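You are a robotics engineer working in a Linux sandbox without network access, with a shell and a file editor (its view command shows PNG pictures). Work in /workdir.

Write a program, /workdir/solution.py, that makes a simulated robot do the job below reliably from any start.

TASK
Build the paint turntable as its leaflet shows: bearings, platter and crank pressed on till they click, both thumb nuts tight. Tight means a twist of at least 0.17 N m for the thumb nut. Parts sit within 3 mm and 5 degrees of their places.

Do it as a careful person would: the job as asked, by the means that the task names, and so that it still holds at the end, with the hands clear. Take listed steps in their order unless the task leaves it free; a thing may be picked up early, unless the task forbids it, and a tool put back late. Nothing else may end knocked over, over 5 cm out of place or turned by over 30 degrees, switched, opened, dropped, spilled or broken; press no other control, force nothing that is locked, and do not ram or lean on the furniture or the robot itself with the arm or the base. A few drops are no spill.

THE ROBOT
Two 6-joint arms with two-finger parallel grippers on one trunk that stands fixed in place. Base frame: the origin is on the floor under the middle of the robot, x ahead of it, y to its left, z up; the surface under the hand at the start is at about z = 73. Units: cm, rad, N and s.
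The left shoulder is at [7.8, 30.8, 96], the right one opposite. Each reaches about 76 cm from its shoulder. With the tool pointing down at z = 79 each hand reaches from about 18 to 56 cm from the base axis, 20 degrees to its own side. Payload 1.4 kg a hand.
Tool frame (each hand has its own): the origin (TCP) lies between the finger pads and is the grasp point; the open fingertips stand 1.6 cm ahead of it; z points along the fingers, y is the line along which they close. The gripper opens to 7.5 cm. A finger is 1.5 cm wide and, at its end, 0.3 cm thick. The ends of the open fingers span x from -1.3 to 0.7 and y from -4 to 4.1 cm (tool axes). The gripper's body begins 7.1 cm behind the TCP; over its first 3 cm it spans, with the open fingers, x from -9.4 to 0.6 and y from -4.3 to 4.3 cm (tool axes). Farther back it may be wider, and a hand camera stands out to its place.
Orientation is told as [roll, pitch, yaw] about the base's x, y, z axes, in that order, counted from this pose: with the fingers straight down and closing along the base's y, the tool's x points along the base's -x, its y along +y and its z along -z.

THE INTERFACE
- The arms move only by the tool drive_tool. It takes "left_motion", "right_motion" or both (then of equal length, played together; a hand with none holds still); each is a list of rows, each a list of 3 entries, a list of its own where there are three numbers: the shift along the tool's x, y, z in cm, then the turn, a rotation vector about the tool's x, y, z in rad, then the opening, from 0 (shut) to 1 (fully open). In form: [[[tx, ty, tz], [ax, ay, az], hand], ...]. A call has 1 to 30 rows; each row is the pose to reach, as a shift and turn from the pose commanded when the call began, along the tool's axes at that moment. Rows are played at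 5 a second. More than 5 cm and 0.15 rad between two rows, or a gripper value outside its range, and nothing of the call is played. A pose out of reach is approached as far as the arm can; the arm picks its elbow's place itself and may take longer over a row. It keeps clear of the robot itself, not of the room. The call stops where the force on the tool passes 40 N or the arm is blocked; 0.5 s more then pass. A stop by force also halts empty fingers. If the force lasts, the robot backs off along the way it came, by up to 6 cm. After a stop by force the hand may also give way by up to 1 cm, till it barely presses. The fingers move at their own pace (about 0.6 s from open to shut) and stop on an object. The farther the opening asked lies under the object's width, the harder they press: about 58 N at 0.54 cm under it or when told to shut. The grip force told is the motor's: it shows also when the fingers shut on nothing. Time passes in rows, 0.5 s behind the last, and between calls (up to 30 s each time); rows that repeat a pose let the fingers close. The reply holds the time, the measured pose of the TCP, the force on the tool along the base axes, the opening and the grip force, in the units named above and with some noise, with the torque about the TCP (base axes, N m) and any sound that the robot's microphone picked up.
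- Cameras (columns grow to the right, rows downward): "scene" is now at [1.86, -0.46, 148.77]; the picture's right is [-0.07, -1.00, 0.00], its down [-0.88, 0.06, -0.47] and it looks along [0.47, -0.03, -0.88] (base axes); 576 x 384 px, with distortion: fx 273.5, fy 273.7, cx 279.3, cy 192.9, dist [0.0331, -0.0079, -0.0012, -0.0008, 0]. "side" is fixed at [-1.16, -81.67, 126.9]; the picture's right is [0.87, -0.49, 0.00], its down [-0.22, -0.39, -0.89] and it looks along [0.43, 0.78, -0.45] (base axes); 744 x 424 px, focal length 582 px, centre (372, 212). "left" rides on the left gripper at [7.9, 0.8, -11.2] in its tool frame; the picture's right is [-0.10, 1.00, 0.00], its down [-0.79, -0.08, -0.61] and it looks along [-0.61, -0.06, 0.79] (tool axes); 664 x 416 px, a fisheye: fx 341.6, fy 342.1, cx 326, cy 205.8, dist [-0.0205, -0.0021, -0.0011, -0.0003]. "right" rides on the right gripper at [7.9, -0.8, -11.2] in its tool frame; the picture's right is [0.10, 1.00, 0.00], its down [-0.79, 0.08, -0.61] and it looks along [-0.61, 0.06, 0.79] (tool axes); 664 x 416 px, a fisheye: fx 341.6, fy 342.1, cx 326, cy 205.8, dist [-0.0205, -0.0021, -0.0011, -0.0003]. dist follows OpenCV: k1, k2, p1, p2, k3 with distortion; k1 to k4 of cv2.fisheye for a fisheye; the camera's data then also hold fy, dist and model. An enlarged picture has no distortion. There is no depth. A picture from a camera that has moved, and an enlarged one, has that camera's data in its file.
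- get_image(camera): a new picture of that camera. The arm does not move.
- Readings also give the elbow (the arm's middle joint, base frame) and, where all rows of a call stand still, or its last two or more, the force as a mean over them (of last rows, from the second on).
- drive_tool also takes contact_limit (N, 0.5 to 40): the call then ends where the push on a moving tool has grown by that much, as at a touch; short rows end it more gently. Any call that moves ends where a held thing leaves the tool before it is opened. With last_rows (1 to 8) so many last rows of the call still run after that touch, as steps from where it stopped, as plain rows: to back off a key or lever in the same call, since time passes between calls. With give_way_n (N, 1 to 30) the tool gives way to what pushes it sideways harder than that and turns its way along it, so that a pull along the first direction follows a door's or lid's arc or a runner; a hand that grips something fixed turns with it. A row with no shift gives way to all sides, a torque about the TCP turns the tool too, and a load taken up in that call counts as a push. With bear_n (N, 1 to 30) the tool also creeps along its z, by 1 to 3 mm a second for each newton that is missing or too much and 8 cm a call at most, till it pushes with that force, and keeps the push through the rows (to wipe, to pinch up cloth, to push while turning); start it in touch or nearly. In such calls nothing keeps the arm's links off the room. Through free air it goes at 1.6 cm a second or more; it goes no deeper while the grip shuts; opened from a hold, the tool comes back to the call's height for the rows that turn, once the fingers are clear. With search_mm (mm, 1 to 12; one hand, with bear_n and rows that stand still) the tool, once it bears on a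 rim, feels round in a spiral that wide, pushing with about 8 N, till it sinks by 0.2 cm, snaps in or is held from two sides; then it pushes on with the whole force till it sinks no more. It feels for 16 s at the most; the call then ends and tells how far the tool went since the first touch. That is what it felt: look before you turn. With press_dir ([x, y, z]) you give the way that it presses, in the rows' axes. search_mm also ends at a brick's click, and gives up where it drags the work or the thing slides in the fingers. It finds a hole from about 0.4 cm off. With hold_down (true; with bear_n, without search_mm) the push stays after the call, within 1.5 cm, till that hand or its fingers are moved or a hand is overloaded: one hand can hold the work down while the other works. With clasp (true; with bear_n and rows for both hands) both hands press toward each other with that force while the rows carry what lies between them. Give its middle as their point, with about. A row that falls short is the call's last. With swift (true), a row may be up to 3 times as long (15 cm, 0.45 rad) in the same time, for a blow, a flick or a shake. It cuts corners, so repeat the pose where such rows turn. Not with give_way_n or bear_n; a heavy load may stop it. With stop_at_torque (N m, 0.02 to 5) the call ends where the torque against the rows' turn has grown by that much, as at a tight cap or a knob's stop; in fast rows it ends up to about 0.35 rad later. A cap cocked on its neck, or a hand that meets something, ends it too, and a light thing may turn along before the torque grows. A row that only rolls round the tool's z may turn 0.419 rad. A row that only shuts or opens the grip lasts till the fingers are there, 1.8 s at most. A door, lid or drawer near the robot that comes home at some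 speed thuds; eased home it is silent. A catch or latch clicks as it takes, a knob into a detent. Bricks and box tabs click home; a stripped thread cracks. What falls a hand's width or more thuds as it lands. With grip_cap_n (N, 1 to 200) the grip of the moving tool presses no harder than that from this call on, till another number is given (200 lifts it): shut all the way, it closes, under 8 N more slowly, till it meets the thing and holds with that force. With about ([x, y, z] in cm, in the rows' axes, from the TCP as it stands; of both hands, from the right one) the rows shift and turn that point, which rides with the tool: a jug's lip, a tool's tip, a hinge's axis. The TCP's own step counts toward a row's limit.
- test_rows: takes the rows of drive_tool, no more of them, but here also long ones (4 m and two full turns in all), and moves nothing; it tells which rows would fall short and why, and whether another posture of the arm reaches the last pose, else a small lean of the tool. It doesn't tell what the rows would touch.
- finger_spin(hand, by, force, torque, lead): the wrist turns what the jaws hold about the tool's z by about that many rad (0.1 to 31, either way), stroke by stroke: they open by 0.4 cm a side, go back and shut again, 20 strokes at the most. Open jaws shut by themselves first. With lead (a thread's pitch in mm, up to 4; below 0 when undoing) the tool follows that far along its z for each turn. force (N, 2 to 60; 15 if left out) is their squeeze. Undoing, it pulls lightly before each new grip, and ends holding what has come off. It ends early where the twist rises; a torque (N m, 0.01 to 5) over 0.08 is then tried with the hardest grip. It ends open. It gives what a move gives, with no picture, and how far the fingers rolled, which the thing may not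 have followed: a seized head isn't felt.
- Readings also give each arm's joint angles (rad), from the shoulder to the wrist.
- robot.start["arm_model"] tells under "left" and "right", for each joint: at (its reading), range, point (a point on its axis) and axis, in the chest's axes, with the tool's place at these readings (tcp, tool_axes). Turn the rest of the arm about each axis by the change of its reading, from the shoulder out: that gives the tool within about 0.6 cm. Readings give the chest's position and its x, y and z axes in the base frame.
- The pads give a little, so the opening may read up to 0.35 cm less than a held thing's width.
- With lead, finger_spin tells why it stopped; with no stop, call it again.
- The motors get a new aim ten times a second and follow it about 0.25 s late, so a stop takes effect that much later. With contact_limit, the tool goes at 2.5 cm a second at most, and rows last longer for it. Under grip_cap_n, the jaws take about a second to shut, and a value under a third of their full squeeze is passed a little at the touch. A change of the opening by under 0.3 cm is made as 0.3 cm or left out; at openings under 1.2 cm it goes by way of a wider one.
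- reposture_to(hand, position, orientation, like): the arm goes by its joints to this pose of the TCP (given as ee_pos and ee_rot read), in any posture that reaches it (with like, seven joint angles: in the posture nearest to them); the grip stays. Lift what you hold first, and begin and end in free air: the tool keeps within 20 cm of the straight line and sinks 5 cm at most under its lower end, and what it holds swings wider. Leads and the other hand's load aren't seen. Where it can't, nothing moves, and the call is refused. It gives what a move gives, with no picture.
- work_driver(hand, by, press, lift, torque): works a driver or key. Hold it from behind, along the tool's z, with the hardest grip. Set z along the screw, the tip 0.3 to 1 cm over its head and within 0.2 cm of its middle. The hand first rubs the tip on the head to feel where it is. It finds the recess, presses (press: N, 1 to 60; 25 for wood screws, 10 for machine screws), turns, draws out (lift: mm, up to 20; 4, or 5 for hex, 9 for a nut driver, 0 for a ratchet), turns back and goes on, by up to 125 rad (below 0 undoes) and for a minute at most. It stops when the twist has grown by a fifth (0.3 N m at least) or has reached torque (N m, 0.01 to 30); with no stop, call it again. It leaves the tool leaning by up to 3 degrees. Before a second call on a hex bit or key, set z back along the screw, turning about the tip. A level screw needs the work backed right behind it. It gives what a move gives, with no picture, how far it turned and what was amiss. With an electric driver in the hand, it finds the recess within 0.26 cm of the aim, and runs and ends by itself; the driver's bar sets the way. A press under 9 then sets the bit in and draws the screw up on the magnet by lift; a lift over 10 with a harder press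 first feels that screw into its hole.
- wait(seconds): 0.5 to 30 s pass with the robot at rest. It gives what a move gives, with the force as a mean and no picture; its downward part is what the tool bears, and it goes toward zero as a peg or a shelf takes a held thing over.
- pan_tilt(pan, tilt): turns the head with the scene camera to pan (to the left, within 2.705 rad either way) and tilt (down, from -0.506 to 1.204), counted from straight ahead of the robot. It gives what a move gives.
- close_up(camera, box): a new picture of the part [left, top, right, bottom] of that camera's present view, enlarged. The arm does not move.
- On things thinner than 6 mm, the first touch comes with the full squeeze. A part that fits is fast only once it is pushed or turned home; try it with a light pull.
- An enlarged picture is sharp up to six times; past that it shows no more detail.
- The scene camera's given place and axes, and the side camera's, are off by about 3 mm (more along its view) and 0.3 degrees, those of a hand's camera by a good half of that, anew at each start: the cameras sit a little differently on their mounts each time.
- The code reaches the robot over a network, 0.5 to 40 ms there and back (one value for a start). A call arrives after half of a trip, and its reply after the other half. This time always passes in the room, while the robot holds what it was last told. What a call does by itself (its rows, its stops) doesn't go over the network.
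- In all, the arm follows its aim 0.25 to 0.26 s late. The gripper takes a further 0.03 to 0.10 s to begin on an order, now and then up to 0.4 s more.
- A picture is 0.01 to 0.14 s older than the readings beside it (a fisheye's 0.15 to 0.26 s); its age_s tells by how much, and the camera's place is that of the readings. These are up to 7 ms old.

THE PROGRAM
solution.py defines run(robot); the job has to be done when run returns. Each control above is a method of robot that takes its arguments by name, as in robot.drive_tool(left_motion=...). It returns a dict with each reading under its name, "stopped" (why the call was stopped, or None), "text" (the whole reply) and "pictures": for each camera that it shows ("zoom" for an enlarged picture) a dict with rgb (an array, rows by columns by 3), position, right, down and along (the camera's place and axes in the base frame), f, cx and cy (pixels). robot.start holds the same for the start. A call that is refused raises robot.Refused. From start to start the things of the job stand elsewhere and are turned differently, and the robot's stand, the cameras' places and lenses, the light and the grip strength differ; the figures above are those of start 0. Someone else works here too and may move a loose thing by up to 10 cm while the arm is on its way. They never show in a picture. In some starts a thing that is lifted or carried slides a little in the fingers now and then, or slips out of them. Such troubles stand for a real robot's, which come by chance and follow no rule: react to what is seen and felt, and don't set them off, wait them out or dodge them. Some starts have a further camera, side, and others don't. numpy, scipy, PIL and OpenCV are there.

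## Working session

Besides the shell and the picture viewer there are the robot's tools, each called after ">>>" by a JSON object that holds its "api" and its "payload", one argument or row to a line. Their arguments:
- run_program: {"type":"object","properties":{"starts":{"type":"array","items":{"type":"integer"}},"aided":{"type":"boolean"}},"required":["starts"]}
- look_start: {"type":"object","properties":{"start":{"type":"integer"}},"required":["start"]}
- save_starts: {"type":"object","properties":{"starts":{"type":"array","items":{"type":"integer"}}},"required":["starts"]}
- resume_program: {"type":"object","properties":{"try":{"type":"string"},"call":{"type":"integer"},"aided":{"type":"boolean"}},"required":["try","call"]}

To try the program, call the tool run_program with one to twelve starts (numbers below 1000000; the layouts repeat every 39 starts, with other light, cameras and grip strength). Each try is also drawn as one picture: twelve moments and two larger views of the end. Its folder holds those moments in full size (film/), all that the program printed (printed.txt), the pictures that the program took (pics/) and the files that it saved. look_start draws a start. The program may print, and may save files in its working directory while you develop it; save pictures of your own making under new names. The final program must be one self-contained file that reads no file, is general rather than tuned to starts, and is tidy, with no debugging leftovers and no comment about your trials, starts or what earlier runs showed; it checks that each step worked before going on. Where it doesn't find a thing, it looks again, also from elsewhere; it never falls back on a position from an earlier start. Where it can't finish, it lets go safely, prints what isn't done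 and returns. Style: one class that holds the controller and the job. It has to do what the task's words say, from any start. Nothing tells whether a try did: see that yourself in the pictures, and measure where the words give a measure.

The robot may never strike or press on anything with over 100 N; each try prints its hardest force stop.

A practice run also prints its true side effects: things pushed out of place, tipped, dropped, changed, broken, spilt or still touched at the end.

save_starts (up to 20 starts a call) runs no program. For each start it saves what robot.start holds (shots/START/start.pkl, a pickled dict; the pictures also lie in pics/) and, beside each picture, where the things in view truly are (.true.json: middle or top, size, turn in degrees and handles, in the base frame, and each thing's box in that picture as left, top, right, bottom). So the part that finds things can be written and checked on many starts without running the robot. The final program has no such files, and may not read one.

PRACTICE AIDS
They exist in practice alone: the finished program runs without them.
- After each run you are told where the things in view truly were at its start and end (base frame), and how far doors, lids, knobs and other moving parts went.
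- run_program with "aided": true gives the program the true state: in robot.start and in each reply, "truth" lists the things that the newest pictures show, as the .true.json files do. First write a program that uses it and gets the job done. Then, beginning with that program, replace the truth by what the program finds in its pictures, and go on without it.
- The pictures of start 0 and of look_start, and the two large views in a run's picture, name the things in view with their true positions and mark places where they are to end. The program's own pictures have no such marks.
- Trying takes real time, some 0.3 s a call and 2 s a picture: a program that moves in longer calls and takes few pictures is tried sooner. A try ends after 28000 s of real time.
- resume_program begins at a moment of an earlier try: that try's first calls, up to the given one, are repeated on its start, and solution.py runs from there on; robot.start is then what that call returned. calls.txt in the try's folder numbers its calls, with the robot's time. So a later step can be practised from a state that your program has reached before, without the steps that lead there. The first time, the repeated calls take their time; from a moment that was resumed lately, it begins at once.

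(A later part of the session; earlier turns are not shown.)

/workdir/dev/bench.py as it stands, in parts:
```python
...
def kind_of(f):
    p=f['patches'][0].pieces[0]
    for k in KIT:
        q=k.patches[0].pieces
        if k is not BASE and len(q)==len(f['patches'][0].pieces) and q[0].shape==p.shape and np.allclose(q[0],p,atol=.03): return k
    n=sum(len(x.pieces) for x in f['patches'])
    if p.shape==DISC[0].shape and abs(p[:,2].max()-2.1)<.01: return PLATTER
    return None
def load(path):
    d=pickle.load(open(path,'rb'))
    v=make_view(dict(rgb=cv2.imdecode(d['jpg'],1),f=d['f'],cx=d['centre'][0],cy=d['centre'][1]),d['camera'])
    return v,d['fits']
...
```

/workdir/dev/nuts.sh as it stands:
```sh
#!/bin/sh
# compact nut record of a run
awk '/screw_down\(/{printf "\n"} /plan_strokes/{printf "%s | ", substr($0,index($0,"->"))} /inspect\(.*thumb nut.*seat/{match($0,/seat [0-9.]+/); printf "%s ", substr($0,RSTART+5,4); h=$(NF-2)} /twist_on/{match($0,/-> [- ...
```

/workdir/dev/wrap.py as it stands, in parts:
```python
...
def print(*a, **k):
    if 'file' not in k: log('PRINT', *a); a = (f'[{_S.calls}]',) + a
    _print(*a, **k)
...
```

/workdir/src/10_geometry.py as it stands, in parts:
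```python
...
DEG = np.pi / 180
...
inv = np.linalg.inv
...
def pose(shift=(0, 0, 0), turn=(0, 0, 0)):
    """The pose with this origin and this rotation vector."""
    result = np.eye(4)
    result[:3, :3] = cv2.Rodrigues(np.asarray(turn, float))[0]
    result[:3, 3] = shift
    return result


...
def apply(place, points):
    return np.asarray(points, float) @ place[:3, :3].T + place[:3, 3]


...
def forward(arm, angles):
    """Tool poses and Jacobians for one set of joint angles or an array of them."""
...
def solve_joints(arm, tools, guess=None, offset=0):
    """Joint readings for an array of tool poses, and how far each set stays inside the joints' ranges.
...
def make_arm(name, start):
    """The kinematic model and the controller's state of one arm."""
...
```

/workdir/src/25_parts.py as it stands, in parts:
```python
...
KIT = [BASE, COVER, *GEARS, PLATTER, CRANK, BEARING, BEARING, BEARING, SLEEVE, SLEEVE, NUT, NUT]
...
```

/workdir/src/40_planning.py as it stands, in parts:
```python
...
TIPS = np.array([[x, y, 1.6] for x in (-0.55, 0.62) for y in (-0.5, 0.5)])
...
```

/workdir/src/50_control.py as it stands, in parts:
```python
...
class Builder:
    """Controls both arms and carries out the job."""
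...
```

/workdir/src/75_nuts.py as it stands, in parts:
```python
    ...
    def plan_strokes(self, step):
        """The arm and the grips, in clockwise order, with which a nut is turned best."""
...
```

View /workdir/pics/m.png

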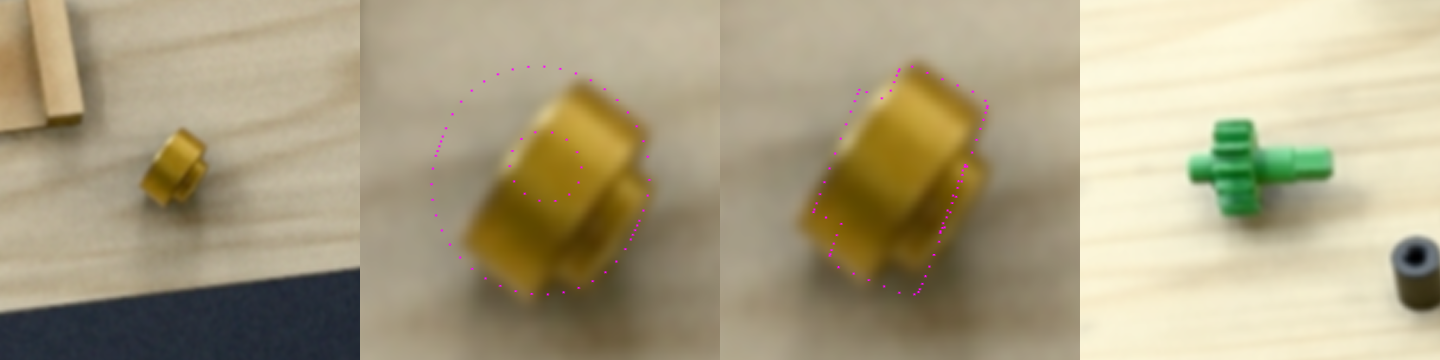

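```bash
cd /workdir && grep "out of reach" runs/038_start21/log.txt | head -2 | cut -c1-420; awk '{n=substr($0,2,4)+0; if(n>=606&&n<=629) print}' runs/038_start21/log.txt | grep -v "fit pic\|out of" | sed 's/  */ /g' | cut -c1-230 | tail -9;  awk '{n=substr($0,2,4)+0; if(n>=436&&n<=443) print}' runs/038_start1/log.txt | grep -v "fit pic" | sed 's/  */ /g' | cut -c1-200 | tail -7; cat > dev/t30.py <<'E'
exec(open('/workdir/dev/bench.py').read())
import collections
S=collections.defaultdict(list)
for path in sorted(glob.glob('/workdir/runs/03[568]*/v*.pkl')):
    for f in pickle.load(open(path,'rb'))['fits']:
        k=kind_of(f)
        if k and f['reach']==1.0 and f['score']>.25:
            g=inv(f['place'])@f['blockers'][0][0]
            if g[2,2]<-.6 and abs(g[2,1])<.2: S[k.name].append((apply(g,TIPS*[1,0,1])[:,2].min()-k.hold.floor,apply(inv(g),[0,0,k.hold.floor+.3])[0]))
for k in S: a=np.array(S[k]); print(k,len(a),np.percentile(a[:,0],[0,10,50,90,100]),'x',np.percentile(a[:,1],[0,10,50,90,100]))
d=pickle.load(open('/workdir/shots/37/start.pkl','rb')); a=make_arm('right',d); print(a.limits/DEG, np.array(d['arm_model']['right']['range'])[3])
for z in (0,2,3.4,5.5): print(z,solve_joints(a,pose((0.4,0.15,z-3.4))@forward(a,np.array([11.34,77.62,31.2,29.2,53.62,-32.81])*DEG)[0])[0]/DEG)
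E
python dev/t30.py
```

```text
[ 629  778.7]     > drive_tool None left hand out of reach, approached as far as the arm can: row 1 (row 1: the arm can't take that pose from this posture; short by 0.0 cm and 0.052 rad)
[ 629  778.7]   !! screw_down Setback the left arm stopped: out of reach
[ 618 747.1] travel(right, [-1.35 0.05 1.8 1.15 1.57 0. ]) tcp [ 11.81 -57.85 97.1 ] w 3.25 F [2.0, -5.0, 2.0] q [-77.43 2.93 102.61 66.16 90.27 -0.13] miss [-0.09 0.06 -0.53 0.27 0.27 -0.13]
[ 619 752.5] travel(left, [0.58 1.04 0.85 1.14 1.87 1.32], 3.80) tcp [49.65 2.65 82.21] w 3.82 F [1.4, -1.3, 2.2] q [ 33.76 60.95 46.39 65.53 107.22 75.63] miss [ 0.45 1.16 -2.04 0.11 -0.09 0.09]
[ 621 753.5] inspect(left, thumb nut) seat 3.44 base [46.52 -5.65 74.4 ] -106.2 w 3.82
[ 622 755.9] glide(left, [48.98 3.29 80.25], 4) tcp [48.78 3.32 79.81] w 3.82 F [9.5, -7.0, -1.6] err(mm) [-2.05 0.34 -4.35] deg [-0.38 0.21 0.28]
[ 623 762.2] twist_on(left, [49.16 3.44 77.87]) -> 0.14 w 2.34 F [-11.1, 5.6, 0.1] tip [-0.2 -0.17 0.18]
[ 626 769.2] inspect(left, thumb nut) seat 3.39 base [46.31 -5.77 74.39] -106.5 w 3.82
[ 627 771.0] glide(left, [48.81 3.17 80.17], 4) tcp [49.04 3.29 80.71] w 3.82 F [0.9, 0.1, 2.4] err(mm) [2.26 1.2 5.39] deg [ 0.37 0.06 -0.44]
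[ 628 777.3] twist_on(left, [48.98 3.32 77.79]) -> 0.13 w 2.31 F [-9.8, 6.0, 1.2] tip [-0.07 -0.33 0.87]
[ 629 778.7] free_hands()
[ 440 544.3] wiggle(left) tcp [58.56 2.41 80.5 ] w 1.5 F [1.8, -2.5, 0.2]
[ 441 545.8] glide(left, [58.62 2.43 80.1 ], 3) tcp [58.6 2.38 80.16] w 1.5 F [-11.9, 6.8, 1.6] err(mm) [-0.14 -0.5 0.57] deg [-0.07 0.19 0.01]
[ 441 545.8] sink(left, sleeve, 3.05) w 1.5 F [-11.9, 6.8, 1.6] part [-9.43 -0.02 3.1 ] lean 0.2 hd 149.8
[ 443 546.9] observe(left) w 1.5 F [-12.8, 6.8, 1.1] part [-9.35 0.53 3.01] lean 21.3 hd 152.6
[ 443 546.9] !! glide Setback a pose lies beyond the left arm
[ 443 546.9] PRINT Setback: a pose lies beyond the left arm.
[ 443 546.9] free_hands()
bearing 46 [-0.19 -0.14  0.01  0.12  0.35] x [-0.11  0.01  0.17  0.34  0.46]
crank 15 [-0.73 -0.62  0.01  0.09  0.1 ] x [-0.05 -0.01  0.14  0.27  0.57]
blue gear 16 [-0.13 -0.12  0.04  0.25  0.65] x [-0.09  0.04  0.26  0.54  0.58]
yellow gear 15 [-0.15 -0.13 -0.    0.08  0.08] x [-0.07 -0.05  0.12  0.31  0.39]
green gear 14 [-1.57 -0.12 -0.04  0.04  0.2 ] x [-0.24 -0.    0.14  0.34  0.36]
sleeve 28 [-0.23 -0.15  0.    0.16  0.28] x [-0.24 -0.08  0.12  0.33  0.36]
cover 14 [-0.31 -0.14 -0.05  0.13  0.41] x [-0.04  0.    0.12  0.22  0.29]
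thumb nut 23 [-0.33 -0.19 -0.07  0.02  0.18] x [-0.1  -0.06  0.17  0.32  0.37]
platter 21 [-0.4  -0.25 -0.03  0.04  0.19] x [-0.1  -0.04  0.13  0.26  0.36]
[[-148.    173.  ]
 [ -88.    118.  ]
 [  24.06  175.  ]
 [ -88.     88.  ]
 [   2.    178.  ]
 [-118.    118.  ]] [0.03 3.05]
0 [[ 11.41  83.98  26.    28.    53.67 -32.75]]
2 [[ 11.41  82.17  25.14  30.67  53.67 -32.75]]
3.4 [[ 11.41  81.5   23.34  33.15  53.67 -32.75]]
5.5 [[ 11.41  82.84  17.19  39.33  53.67 -32.75]]
```

```bash
cd /workdir && cat >> dev/load.py <<'E'
class _U(pickle.Unpickler):
    def persistent_load(s,n): return {k.name:k for k in KIT}[n]
def builder(path):
    b=Builder.__new__(Builder); vars(b).update(_U(open('/workdir/runs/'+path+'.pkl','rb')).load()); return b
E
cat > dev/t31.py <<'E'
exec(open('/workdir/dev/load.py').read())
b=builder('038_start21/ck0752'); step=b.steps[9]
p=b.plan_strokes(step); print(p.arm.name,p.cost,len(p.holds)); print((p.angles/DEG)[::4], p.arm.sag/DEG, p.arm.friction/DEG)
E
python dev/t31.py; grep -h "plan_strokes" runs/038_start21/log.txt | cut -c1-100; dev/nuts.sh runs/038_start21 | cut -c1-700; dev/nuts.sh runs/038_start1 | cut -c1-1200
```

```text
left 5.722416394471488 21
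[[ 33.91  58.23  57.14  58.93 107.47  78.03]
 [ 33.75  54.8   63.95  48.05 103.65  47.2 ]
 [ 33.46  53.02  67.62  41.74  96.65  17.39]
 [ 33.11  52.88  67.9   41.22  88.38 -11.84]
 [ 32.8   54.38  64.8   46.59  81.01 -41.49]
 [ 32.62  57.54  58.49  56.83  76.53 -72.16]] [-0.26  0.07  0.12 -0.05  0.17  0.09] [0.12 1.26 0.7  0.59 0.7  0.61]
[ 617  741.0]   plan_strokes(thumb nut) -> left c7.2 n21 tilt16 
[ 641  791.6]   plan_strokes(thumb nut) -> left c6.9 n21 tilt16 
[ 665  841.9]   plan_strokes(thumb nut) -> left c6.8 n21 tilt16 
[ 689  891.8]   plan_strokes(thumb nut) -> left c6.8 n21 tilt16 
[ 792 1098.3]   plan_strokes(thumb nut) -> right c4.1 n21 tilt0 
3.45 
-> left c7.2 n21 tilt16  | 3.44 (0.14) 3.39 (0.13) 
-> left c6.9 n21 tilt16  | 3.29 (0.14) 3.26 (0.07) 
-> left c6.8 n21 tilt16  | 3.27 (0.12) 3.27 (0.09) 
-> left c6.8 n21 tilt16  | 3.19 (0.09) 3.18 (0.11) 3.14 (0.10) 3.09 (0.08) 3.05 (0.09) 3.03 (0.08) 2.98 (0.10) 2.94 (0.09) (0.10) (0.09) (0.09) (0.08) (0.11) (0.06) 2.89 (0.05) (0.09) (0.09) (0.22) (0.33) (0.38) 3.41 
-> right c4.1 n21 tilt0  | 3.44 (0.06) 3.41 (0.08) 3.35 (0.07) 3.32 (0.09) 3.28 (0.06) 3.23 (0.08) 3.19 (0.07) 3.15 (0.07) 3.10 (0.07) 3.07 (0.08) 3.03 (0.07) 2.98 (0.09) 2.95 (0.09) (0.10) (0.05) (0.08) (0.07) (0.06) (0.04) 2.91 (0.07) (0.11) (0.12) (0.07) (0.07) (0.08) (0.10) 2.87 (0.08) (0.12) (0.08) (0.21) (0.21) (0.32) (0.39) 
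3.40 
-> left c16.9 n9 tilt40  | 3.38 (0.13) 3.37 (0.12) 3.36 (0.18) 3.34 (0.18) 3.32 (0.14) 3.30 (0.16) 3.28 (0.18) 3.27 (0.16) 3.25 (0.19) 3.23 (0.17) 3.22 (0.23) 3.20 (0.13) 3.18 (0.17) 3.17 (0.16) 3.15 (0.15) 3.14 (0.18) 3.12 (0.16) 3.11 (0.18) 3.09 (0.19) 3.07 (0.18) 3.06 (0.19) 3.05 (0.17) 3.06 (0.16) 3.02 (0.17) 3.01 (0.17) 3.00 (0.14) 2.97 (0.13) (0.13) (0.13) 2.95 (0.08) (0.09) (0.15) 2.94 (0.11) (0.10) (0.17) 2.92 (0.13) (0.11) (0.13) 2.90 (0.13) (0.13) (0.14) 2.88 (0.11) (0.10) (0.14) 2.86 (0.11) (0.14) (0.14) 2.85 (0.06) (0.10) (0.14) 2.83 (0.12) (0.17) (0.10) 2.82 (0.11) (0.09) (0.10) 2.80 (0.17) (0.60) 3.44 
-> right c8.1 n17 tilt24  | 3.50 (0.17) 3.46 (0.16) 3.43 (0.14) 3.39 (0.18) 3.36 (0.15) 3.33 (0.18) 3.29 (0.19) 3.26 (0.13) 3.23 (0.18) 3.20 (0.12) 3.16 (0.16) 3.13 (0.17) 3.10 (0.16) 3.06 (0.19) 3.03 (0.20) 3.00 (0.22) 2.94 (0.10) (0.11) (0.11) (0.13) (0.14) (0.10) 2.91 (0.13) (0.08) (0.09) (0.15) (0.13) (0.14) 2.87 (0.12) (0.28) (0.69) 
```

```bash
cd /workdir && ls src dev && wc -l src/*
```

```text
dev:
006_start12.pkl
006_start31.pkl
a.txt
b.txt
bench.py
bundle.py
c1.py
c2.py
c3.py
c4.py
c5.py
c6.py
c7.py
c8.py
c9.py
dims.py
e1.py
e2.py
e3.py
e4.py
e5.py
e6.py
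e7.py
e8.py
kin0.py
lib0.py
load.py
nuts.sh
src_ctx4
src_ctx5
src_ctx6
stat.py
sv0.pkl
sv1.pkl
sv10.pkl
sv11.pkl
sv12.pkl
sv2.pkl
sv21.pkl
sv3.pkl
sv4.pkl
sv5.pkl
sv6.pkl
sv7.pkl
sv8.pkl
sv9.pkl
t1.py
t10.py
t11.py
t12.py
t13.py
t14.py
t15.py
t16.py
t17.py
t18.py
t19.py
t2.py
t20.py
t21.py
t22.py
t23.py
t24.py
t25.py
t26.py
t27.py
t28.py
t29.py
t3.py
t30.py
t31.py
t4.py
t5.py
t6.py
t7.py
t8.py
t9.py
vis0.py
wrap.py
x1.py
x2.py
x3.py
x4.py
x5.py
x6.py
x7.py

src:
10_geometry.py
20_shapes.py
25_parts.py
30_vision.py
35_survey.py
40_planning.py
50_control.py
55_looking.py
60_handling.py
65_placing.py
70_fitting.py
75_nuts.py
80_job.py
90_run.py
  170 src/10_geometry.py
   59 src/20_shapes.py
   85 src/25_parts.py
  232 src/30_vision.py
  178 src/35_survey.py
  159 src/40_planning.py
  201 src/50_control.py
  128 src/55_looking.py
  226 src/60_handling.py
   86 src/65_placing.py
  152 src/70_fitting.py
   65 src/75_nuts.py
   68 src/80_job.py
    4 src/90_run.py
 1813 total
```

```bash
cd /workdir && cat src/10_geometry* src/20_shapes* src/25_parts*
```

```text
"""Builds the paint turntable: bearings, gears, sleeves, cover, thumb nuts, platter and crank.

Units are cm, rad, N and s. A pose is a 4 x 4 matrix; a shape is a list of convex pieces, each an array of corners.
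"""
from types import SimpleNamespace

import cv2
import numpy as np
from scipy.optimize import least_squares
from scipy.spatial import ConvexHull
from scipy.spatial.transform import Rotation

DEG = np.pi / 180
TABLE = 73.0
UP = np.array([0.0, 0.0, 1.0])
FULL_GRIP = 200
JOINTS = [0, 1, 3, 4, 5, 6]
PARK = np.array([-1.35, 0.05, 1.8, 1.15, np.pi / 2, 0])
STIFFNESS = np.array([8000, 8000, 8000, 1000, 1000, 1000.0])
inv = np.linalg.inv
norm = np.linalg.norm


# ---------------------------------------------------------------- poses

def pose(shift=(0, 0, 0), turn=(0, 0, 0)):
    """The pose with this origin and this rotation vector."""
    result = np.eye(4)
    result[:3, :3] = cv2.Rodrigues(np.asarray(turn, float))[0]
    result[:3, 3] = shift
    return result


def spin(angle):
    return pose(turn=(0, 0, angle))


def lifted(place, height):
    return pose((0, 0, height)) @ place


def twist(place):
    """Origin and rotation vector of a pose, as six numbers."""
    return np.r_[place[:3, 3], Rotation.from_matrix(place[:3, :3]).as_rotvec()]


def apply(place, points):
    return np.asarray(points, float) @ place[:3, :3].T + place[:3, 3]


def carried(places, points):
    """The same points in each of an array of poses."""
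    places = places.astype(np.float32)
    return points.astype(np.float32) @ places[:, :3, :3].transpose(0, 2, 1) + places[:, None, :3, 3]


def heading(place):
    return np.arctan2(place[1, 0], place[0, 0])


def lean(place):
    """The angle between a pose's z axis and the vertical."""
    return np.arccos(np.clip(place[2, 2], -1, 1))


def wrap(angle, period=2 * np.pi):
    return (angle + period / 2) % period - period / 2


def level(place):
    """A pose set upright where it is."""
    return pose(place[:3, 3]) @ spin(heading(place))


def swung(place):
    """A pose with the same origin and z axis, but not turned about that axis."""
    axis = np.cross(UP, place[:3, 2]) + [1e-12, 0, 0]
    return pose(place[:3, 3], axis / norm(axis) * lean(place))


def between(first, last, count):
    """Poses along the straight line and the shortest turn from one pose to another."""
    shift, turn = last[:3, 3] - first[:3, 3], twist(inv(first) @ last)[3:]
    return np.array([pose(share * shift) @ first @ pose(turn=share * turn) for share in np.linspace(0, 1, count)])


def tool_pose(point, yaw, tilt):
    """Fingers down, then tipped forward by tilt about their closing line, then turned by yaw."""
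    return pose(point) @ spin(yaw) @ pose(turn=(0, np.pi - tilt, 0))


# ---------------------------------------------------------------- the arms' kinematics

def forward(arm, angles):
    """Tool poses and Jacobians for one set of joint angles or an array of them."""
    angles = np.asarray(angles, float)
    link = np.broadcast_to(pose(arm.origin), angles.shape[:-1] + (4, 4))
    axes, points = [], []
    for joint in range(6):
        axes.append(link[..., :3, :3] @ arm.axes[joint])
        points.append(link[..., :3, :3] @ arm.points[joint] + link[..., :3, 3])
        angle = (angles[..., joint] - arm.zero[joint])[..., None, None]
        screw = arm.screws[joint]
        link = link @ (np.eye(4) + np.sin(angle) * screw + (1 - np.cos(angle)) * (screw @ screw))
    tool = link @ arm.tool
    axes, points = np.stack(axes, -1), np.stack(points, -1)
    return tool, np.concatenate([np.cross(axes, tool[..., :3, 3:] - points, axis=-2), axes], -2)


def solve_joints(arm, tools, guess=None, offset=0):
    """Joint readings for an array of tool poses, and how far each set stays inside the joints' ranges.

    offset is what the true angles exceed the readings by.
    """
    tools = np.asarray(tools).reshape(-1, 4, 4)
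    if guess is None:
        wrist = tools[:, :3, 3] - 24 * tools[:, :3, 2] - arm.points[0]
        bearing = np.arctan2(wrist[:, 1], wrist[:, 0])
        yaw = np.arctan2(-tools[:, 0, 1], tools[:, 1, 1])
        angles = np.tile([0, 0.7, 1.7, 0.6, np.pi / 2, 0], (len(tools), 1))
        angles[:, 0] = bearing * arm.axes[0, 2]
        angles[:, 5] = wrap(yaw - bearing) * -arm.axes[0, 2]
    else:
        angles = np.broadcast_to(guess, (len(tools), 6)).copy()
    for _ in range(25):
        now, jacobian = forward(arm, angles + offset)
        turn = Rotation.from_matrix(tools[:, :3, :3] @ now[:, :3, :3].transpose(0, 2, 1)).as_rotvec()
        error = np.c_[tools[:, :3, 3] - now[:, :3, 3], turn]
        if np.abs(error).max() < 1e-5:
            break
        step = np.linalg.solve(jacobian, error[..., None])[..., 0]
        angles += step / np.maximum(1, np.abs(step).max(1, keepdims=True) / 0.35)
        angles[:, 2] = np.maximum(angles[:, 2], 0.3)
    room = np.minimum(angles - arm.limits[:, 0], arm.limits[:, 1] - angles).min(1)
    return angles, np.where(np.abs(error).max(1) < 1e-3, room, -1)


def make_arm(name, start):
    """The kinematic model and the controller's state of one arm."""
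    model, chest = start['arm_model'][name], np.array(start['chest position'])
    axes = np.array(model['axis'])[JOINTS]
    axes /= norm(axes, axis=1, keepdims=True)
    points = np.array(model['point'])[JOINTS] + chest
    screws = np.zeros((6, 4, 4))
    screws[:, :3, :3] = np.cross(np.eye(3), axes[:, None])
    screws[:, :3, 3] = np.cross(points, axes)
    tool = pose(np.array(model['tcp']) + chest, Rotation.from_matrix(np.array(model['tool_axes']).T).as_rotvec())
    limits = np.array(model['range'])[JOINTS]
    limits[2, 0] = 0.42
    zero = np.array(model['at'])[JOINTS]
    return SimpleNamespace(name=name, axes=axes, points=points, screws=screws, tool=tool, limits=limits, zero=zero,
                           read=zero.copy(), aim=zero.copy(), origin=np.zeros(3), offset=np.zeros(6), sag=np.zeros(6),
                           friction=np.array([0.42, 1.35, 0.9, 0.7, 0.7, 0.6]) * DEG,
                           breakaway=np.array([0.8, 2.0, 1.4, 1.15, 1.15, 0.9]) * DEG,
                           opening=7.5, width=7.5, squeeze=FULL_GRIP, mount=None, held=None, grip=None, span=None,
                           clarity=1.0)


def joint_offsets(arm, seen, prior):
    """The offsets that make (readings, pose in the tool's frame) of a level thing agree, and that thing's pose."""
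    def placed(values):
        return pose(values[6:9]) @ prior @ spin(values[9])

    def misses(values):
        views = [twist(inv(placed(values)) @ forward(arm, read + values[:6])[0] @ local) for read, local in seen]
        return np.r_[(np.array(views) / [0.2, 0.2, 0.2, 0.012, 0.007, 0.007]).ravel(),
                     values / ([2.5 * DEG] * 6 + [0.4, 0.4, 0.25, 0.008])]

    values = least_squares(misses, np.r_[arm.offset, 0, 0, 0, 0]).x
    return values[:6], placed(values)
# ---------------------------------------------------------------- shapes

def ring(radius, z, x=0.0, corners=40):
    angles = np.arange(corners) * 2 * np.pi / corners
    return np.c_[x + radius * np.cos(angles), radius * np.sin(angles), np.full(corners, float(z))]


def turned(*profile, x=0.0, corners=40):
    """A convex solid of revolution from (radius, height) pairs."""
    return np.vstack([ring(radius, z, x, corners) for radius, z in profile])


def block(xs, ys, zs):
    return np.array([[x, y, z] for x in xs for y in ys for z in zs], float)


def skin(pieces, spacing):
    """Points spread over the faces of convex pieces."""
    points = []
    for piece in pieces:
        for triangle in piece[ConvexHull(piece).simplices]:
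            count = int(norm(triangle - np.roll(triangle, 1, 0), axis=1).max() / spacing) + 1
            shares = np.array([[i, j, count - i - j] for i in range(count + 1) for j in range(count + 1 - i)])
            points.append(shares @ triangle / count)
    points = np.vstack(pieces + points)
    return points[np.unique(np.round(points / spacing), axis=0, return_index=True)[1]]


def patch(pieces, tone, behind=(), within=()):
    """An area of one colour: its pieces, the tone that is higher inside than outside, pieces that may hide it,
    and openings through which alone it is seen."""
    return SimpleNamespace(pieces=pieces, tone=tone, behind=list(behind), within=list(within))


BLUE, GREEN, YELLOW = np.array([-1, 0, 1.0]), np.array([-0.5, 1, -0.5]), np.array([0.5, 0.5, -1])
RED, DARK, PALE, ANY = np.array([1, -1.0, 0]), np.full(3, -0.25), np.array([-0.9, 0.1, 1.1]), np.zeros(3)

FINGER = [np.array([[x, y, z] for x, ys, z in corners for y in ys]) for corners in (
    [(0.62, (0, 0.28), 1.6), (-0.52, (0, 0.28), 1.6), (0.63, (0, 0.77), -1.13), (-2.96, (0.07, 0.55), -1.13)],
    [(0.63, (0, 0.77), -1.13), (-2.96, (0.07, 0.55), -1.13), (0.64, (0.19, 2.42), -5.1), (-5, (0.14, 2.2), -5.1)])]
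FINGER_WEB = [np.array([[x, y, z] for x, ys, z in corners for y in ys]) for corners in (
    [(-0.58, (0, 0.28), 1.6), (-2.7, (0.1, 0.5), -0.3), (-5, (0.2, 1.0), -2.3), (-5, (0.2, 2.2), -5.1)],
    [(-5, (0.2, 1.0), -2.3), (-9.9, (0.2, 2.0), -4.1), (-9.9, (0.2, 2.4), -7), (0.6, (0.2, 2.4), -7),
     (0.6, (0.2, 2.4), -5.1)])]
PALM = [block((-10, 0.7), (-4.3, 4.3), (-8.6, -5.9)), turned((3.1, -8.6), (4.2, -28), x=-4.4, corners=12)]
CAMERA = [block((7.3, 10.3), (-2.2, 2.2), (-13.8, -10.8)), block((-1, 8), (-1.3, 1.3), (-12.9, -12))]
PLATFORM_EDGE = np.array([15.2, 89.3])
PAD = np.array([0.1, 0, 1.15])
FINGER_SKIN = np.vstack([skin(FINGER[:1], 0.5), skin(FINGER[1:] + FINGER_WEB, 1.2)])
BODY_SKIN = skin(PALM + CAMERA, 2.0)


def fingers(width):
    return [(piece + [0, width / 2, 0]) * [1, side, 1] for piece in FINGER for side in (1, -1)]


def hand_points(width):
    finger = FINGER_SKIN + [0, width / 2, 0]
    return np.vstack([finger, finger * [1, -1, 1], BODY_SKIN])


# ---------------------------------------------------------------- the kit; each part's origin is the middle of its foot

def gear_pieces(teeth, hexagon):
    pitch = teeth / 10
    tooth = np.array([[pitch + x, side * y, z] for side in (1, -1) for x, y, zs in (
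        (-0.28, 0.12, (1.135, 2.02)), (-0.02, 0.133, (1.135, 2.02)), (0.18, 0.043, (1.135, 2.02)),
        (0.095, 0.015, (0.985, 2.17)), (-0.28, 0.025, (0.985, 2.17))) for z in zs])
    pieces = [turned((0.39, 0), (0.49, 0.1), (0.49, 1)), turned((pitch - 0.24, 0.985), (pitch - 0.24, 2.17))]
    if hexagon:
        pieces += [turned((0.59, 2.17), (0.59, 3.35)), turned((0.58, 3.35), (0.58, 4.41), (0.36, 4.68), corners=6)]
    else:
        pieces += [turned((0.59, 2.17), (0.59, 3.15), (0.42, 3.37))]
    return pieces + [apply(spin(2 * np.pi * k / teeth), tooth) for k in range(teeth)]


def kind(name, pieces, patches, spot, colour, least, period=0.0, bulk=None):
    """A sort of part.

    spot is the length, width and height of the area that shows it up, colour its ranges of yellow, red and dark
    against the table, least the lowest score of a fit that counts as a find, and period the turn after which it
    looks the same (0 if it is round).
    """
    corners = np.vstack(pieces)
    return SimpleNamespace(name=name, pieces=pieces, patches=patches, spot=spot, colour=np.array(colour), least=least,
                           period=period, bulk=bulk or pieces, corners=corners, height=corners[:, 2].max(),
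                           middle=(corners.min(0) + corners.max(0)) / 2)


def gear_kind(name, teeth, hexagon, tone, colour):
    pieces = gear_pieces(teeth, hexagon)
    bulk = [turned((teeth / 10 + 0.2, 1), (teeth / 10 + 0.2, 2.17)), turned((0.6, 0), (0.6, 4.68 if hexagon else 3.37))]
    return kind(name, pieces, [patch(pieces, tone)], (teeth / 5, teeth / 5, 1.6), colour, 0.36, 2 * np.pi / teeth, bulk)


POCKETS, STUDS = (-4.265, 0.39, 3.83), (-9.48, 9.48)
GREY, BRASS = [(-0.5, -0.15), (-0.2, 0), (-0.6, 0.15)], [(0.2, 3), (-0.1, 0.32), (-0.5, 1.2)]
PLATE = [block((-11.25, 11.25), (-3, 3), (-1.6, 0))]
POSTS = [turned((0.285, 0), (0.285, 3.82), (0.185, 3.92), x=x, corners=16) for x in STUDS]
BASE = kind('base', PLATE + POSTS,
            [patch([PLATE[0][1::2]], PALE, POSTS), patch([ring(1.42, 0, x) for x in POCKETS], ANY, POSTS), patch(POSTS, ANY)],
            (22.5, 6, 1.6), GREY, 0.25, 2 * np.pi)
RACE = [turned((1.23, 0), (1.3, 0.07), (1.3, 0.73), (1.23, 0.8))]
BEARING = kind('bearing', RACE, [patch([ring(1.112, 0.8)], RED), patch([ring(0.727, 0.8)], -RED), patch(RACE, ANY)],
               (2.3, 2.3, 0.8), [(-0.3, 0.6), (0.2, 2), (-0.3, 1)], 0.3)
GEARS = [gear_kind('blue gear', 26, True, BLUE, [(-3, -0.6), (-2, -0.2), (-0.2, 2)]),
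         gear_kind('yellow gear', 20, False, YELLOW, [(0.35, 3), (-0.15, 0.2), (-0.5, 1.2)]),
         gear_kind('green gear', 14, True, GREEN, [(-0.45, 1.2), (-3, -0.4), (0, 2)])]
TUBE = [turned((0.74, 0), (0.79, 0.05), (0.79, 1.95), (0.74, 2))]
SLEEVE = kind('sleeve', TUBE, [patch(TUBE, DARK)], (1.8, 1.8, 1.2), [(-0.7, 0.9), (-0.3, 0.16), (0.45, 3)], 0.42)
PANE = [block((-10.65, 10.65), (-1.59, 1.59), (0, 0.8))]
BORES = [[ring(0.645, z, x) for x in POCKETS] + [ring(0.34, z, x) for x in STUDS] for z in (0.19, 0.66)]
COVER = kind('cover', PANE, [patch(PANE, BLUE), patch(BORES[0], -BLUE, within=BORES[1]), patch(BORES[1], -BLUE, within=BORES[0])],
             (21.3, 3.4, 1.8), [(-0.6, -0.15), (-0.4, -0.15), (-0.4, 0.4)], 0.25, 2 * np.pi)
KNOB = [turned((1.12, 0.34), (1.2, 0.42), (1.2, 1.32), (1.12, 1.4)), turned((0.74, 0), (0.74, 0.34))]
NUT = kind('thumb nut', KNOB, [patch(KNOB, YELLOW), patch([ring(0.41, 1.4)], ANY)], (2.5, 2.5, 0.9), BRASS, 0.5)
DISC = [turned((2.73, 1.2), (2.8, 1.27), (2.8, 2.04), (2.74, 2.1)), turned((1.21, 0), (1.24, 0.03), (1.24, 1.2))]
PLATTER = kind('platter', DISC, [patch(DISC, ANY), patch([ring(2.74, 2.1)], PALE - DARK), patch([ring(2.445, 2.1)], DARK),
                                 patch([ring(2.35, 2.1)], -DARK)],
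               (5.6, 5.6, 1.8), GREY, 0.24)
LEVER = [turned((0.94, 0), (1, 0.06), (1, 1.54), (0.94, 1.6)),
         np.vstack([block((0.5, 3.46), (-0.58, 0.58), (0, 0.8)), block((0.5, 3.46), (-0.64, 0.64), (0.06, 0.74))])]
HANDLE = [turned((0.63, 0.8), (0.63, 2.82), (0.45, 3), x=2.8)]
CRANK = kind('crank', LEVER + HANDLE, [patch(LEVER, RED, HANDLE), patch(HANDLE, DARK, LEVER)], (4, 4, 1),
             [(-0.2, 1.3), (0.5, 3), (0, 2)], 0.55, 2 * np.pi)
CLICKING, KEYED = (BEARING, PLATTER, CRANK), (PLATTER, CRANK)
KIT = [BASE, COVER, *GEARS, PLATTER, CRANK, BEARING, BEARING, BEARING, SLEEVE, SLEEVE, NUT, NUT]

# How each part is gripped: the lowest height for the fingertips, the width between the pads, the places along the
# part's x, the headings of the hand (all for a round grip), and the lean from which the part still settles on its foot.
for kinds, floor, width, places, headings, settles in (
        ([BEARING], 0.22, 2.6, [0], None, 45), (GEARS, 2.4, 1.18, [0], None, 45), ([SLEEVE], 0.7, 1.58, [0], None, 22),
        ([COVER], 0.05, 3.2, [0, -2, 2, -4, 4], [0, np.pi], 30), ([NUT], 0.45, 2.4, [0], None, 28),
        ([PLATTER], 1.1, 5.6, [0], None, 25), ([CRANK], 0.35, 4.46, [1.23], [np.pi / 2, -np.pi / 2], 27)):
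    for each in kinds:
        each.hold = SimpleNamespace(floor=floor, width=width, places=places, headings=headings, settles=settles * DEG)

# The leaflet: each part with its place along the base, and the heights of its foot when seated and at first touch.
LEAFLET = ([(BEARING, x, -0.5, -0.07) for x in POCKETS] + [(gear, x, -0.5, 0.22) for gear, x in zip(GEARS, POCKETS)]
           + [(SLEEVE, x, 0, 3.8) for x in STUDS] + [(COVER, 0, 2, 3.95)] + [(NUT, x, 2.8, 3.9) for x in STUDS]
           + [(PLATTER, POCKETS[0], 2.95, 4.1), (CRANK, POCKETS[2], 2.95, 4.1)])
HEXAGON_END = [turned((0.55, 3.3), (0.55, 4.41), (0.33, 4.68), corners=16)]
SHAFT_ENDS = [patch(HEXAGON_END, BLUE), patch([ring(0.59, 3.2)], YELLOW), patch(HEXAGON_END, GREEN)]
COVER_REST = [block((-8, 8), (-2.8, 2.8), (-1.2, 0.3))]
```

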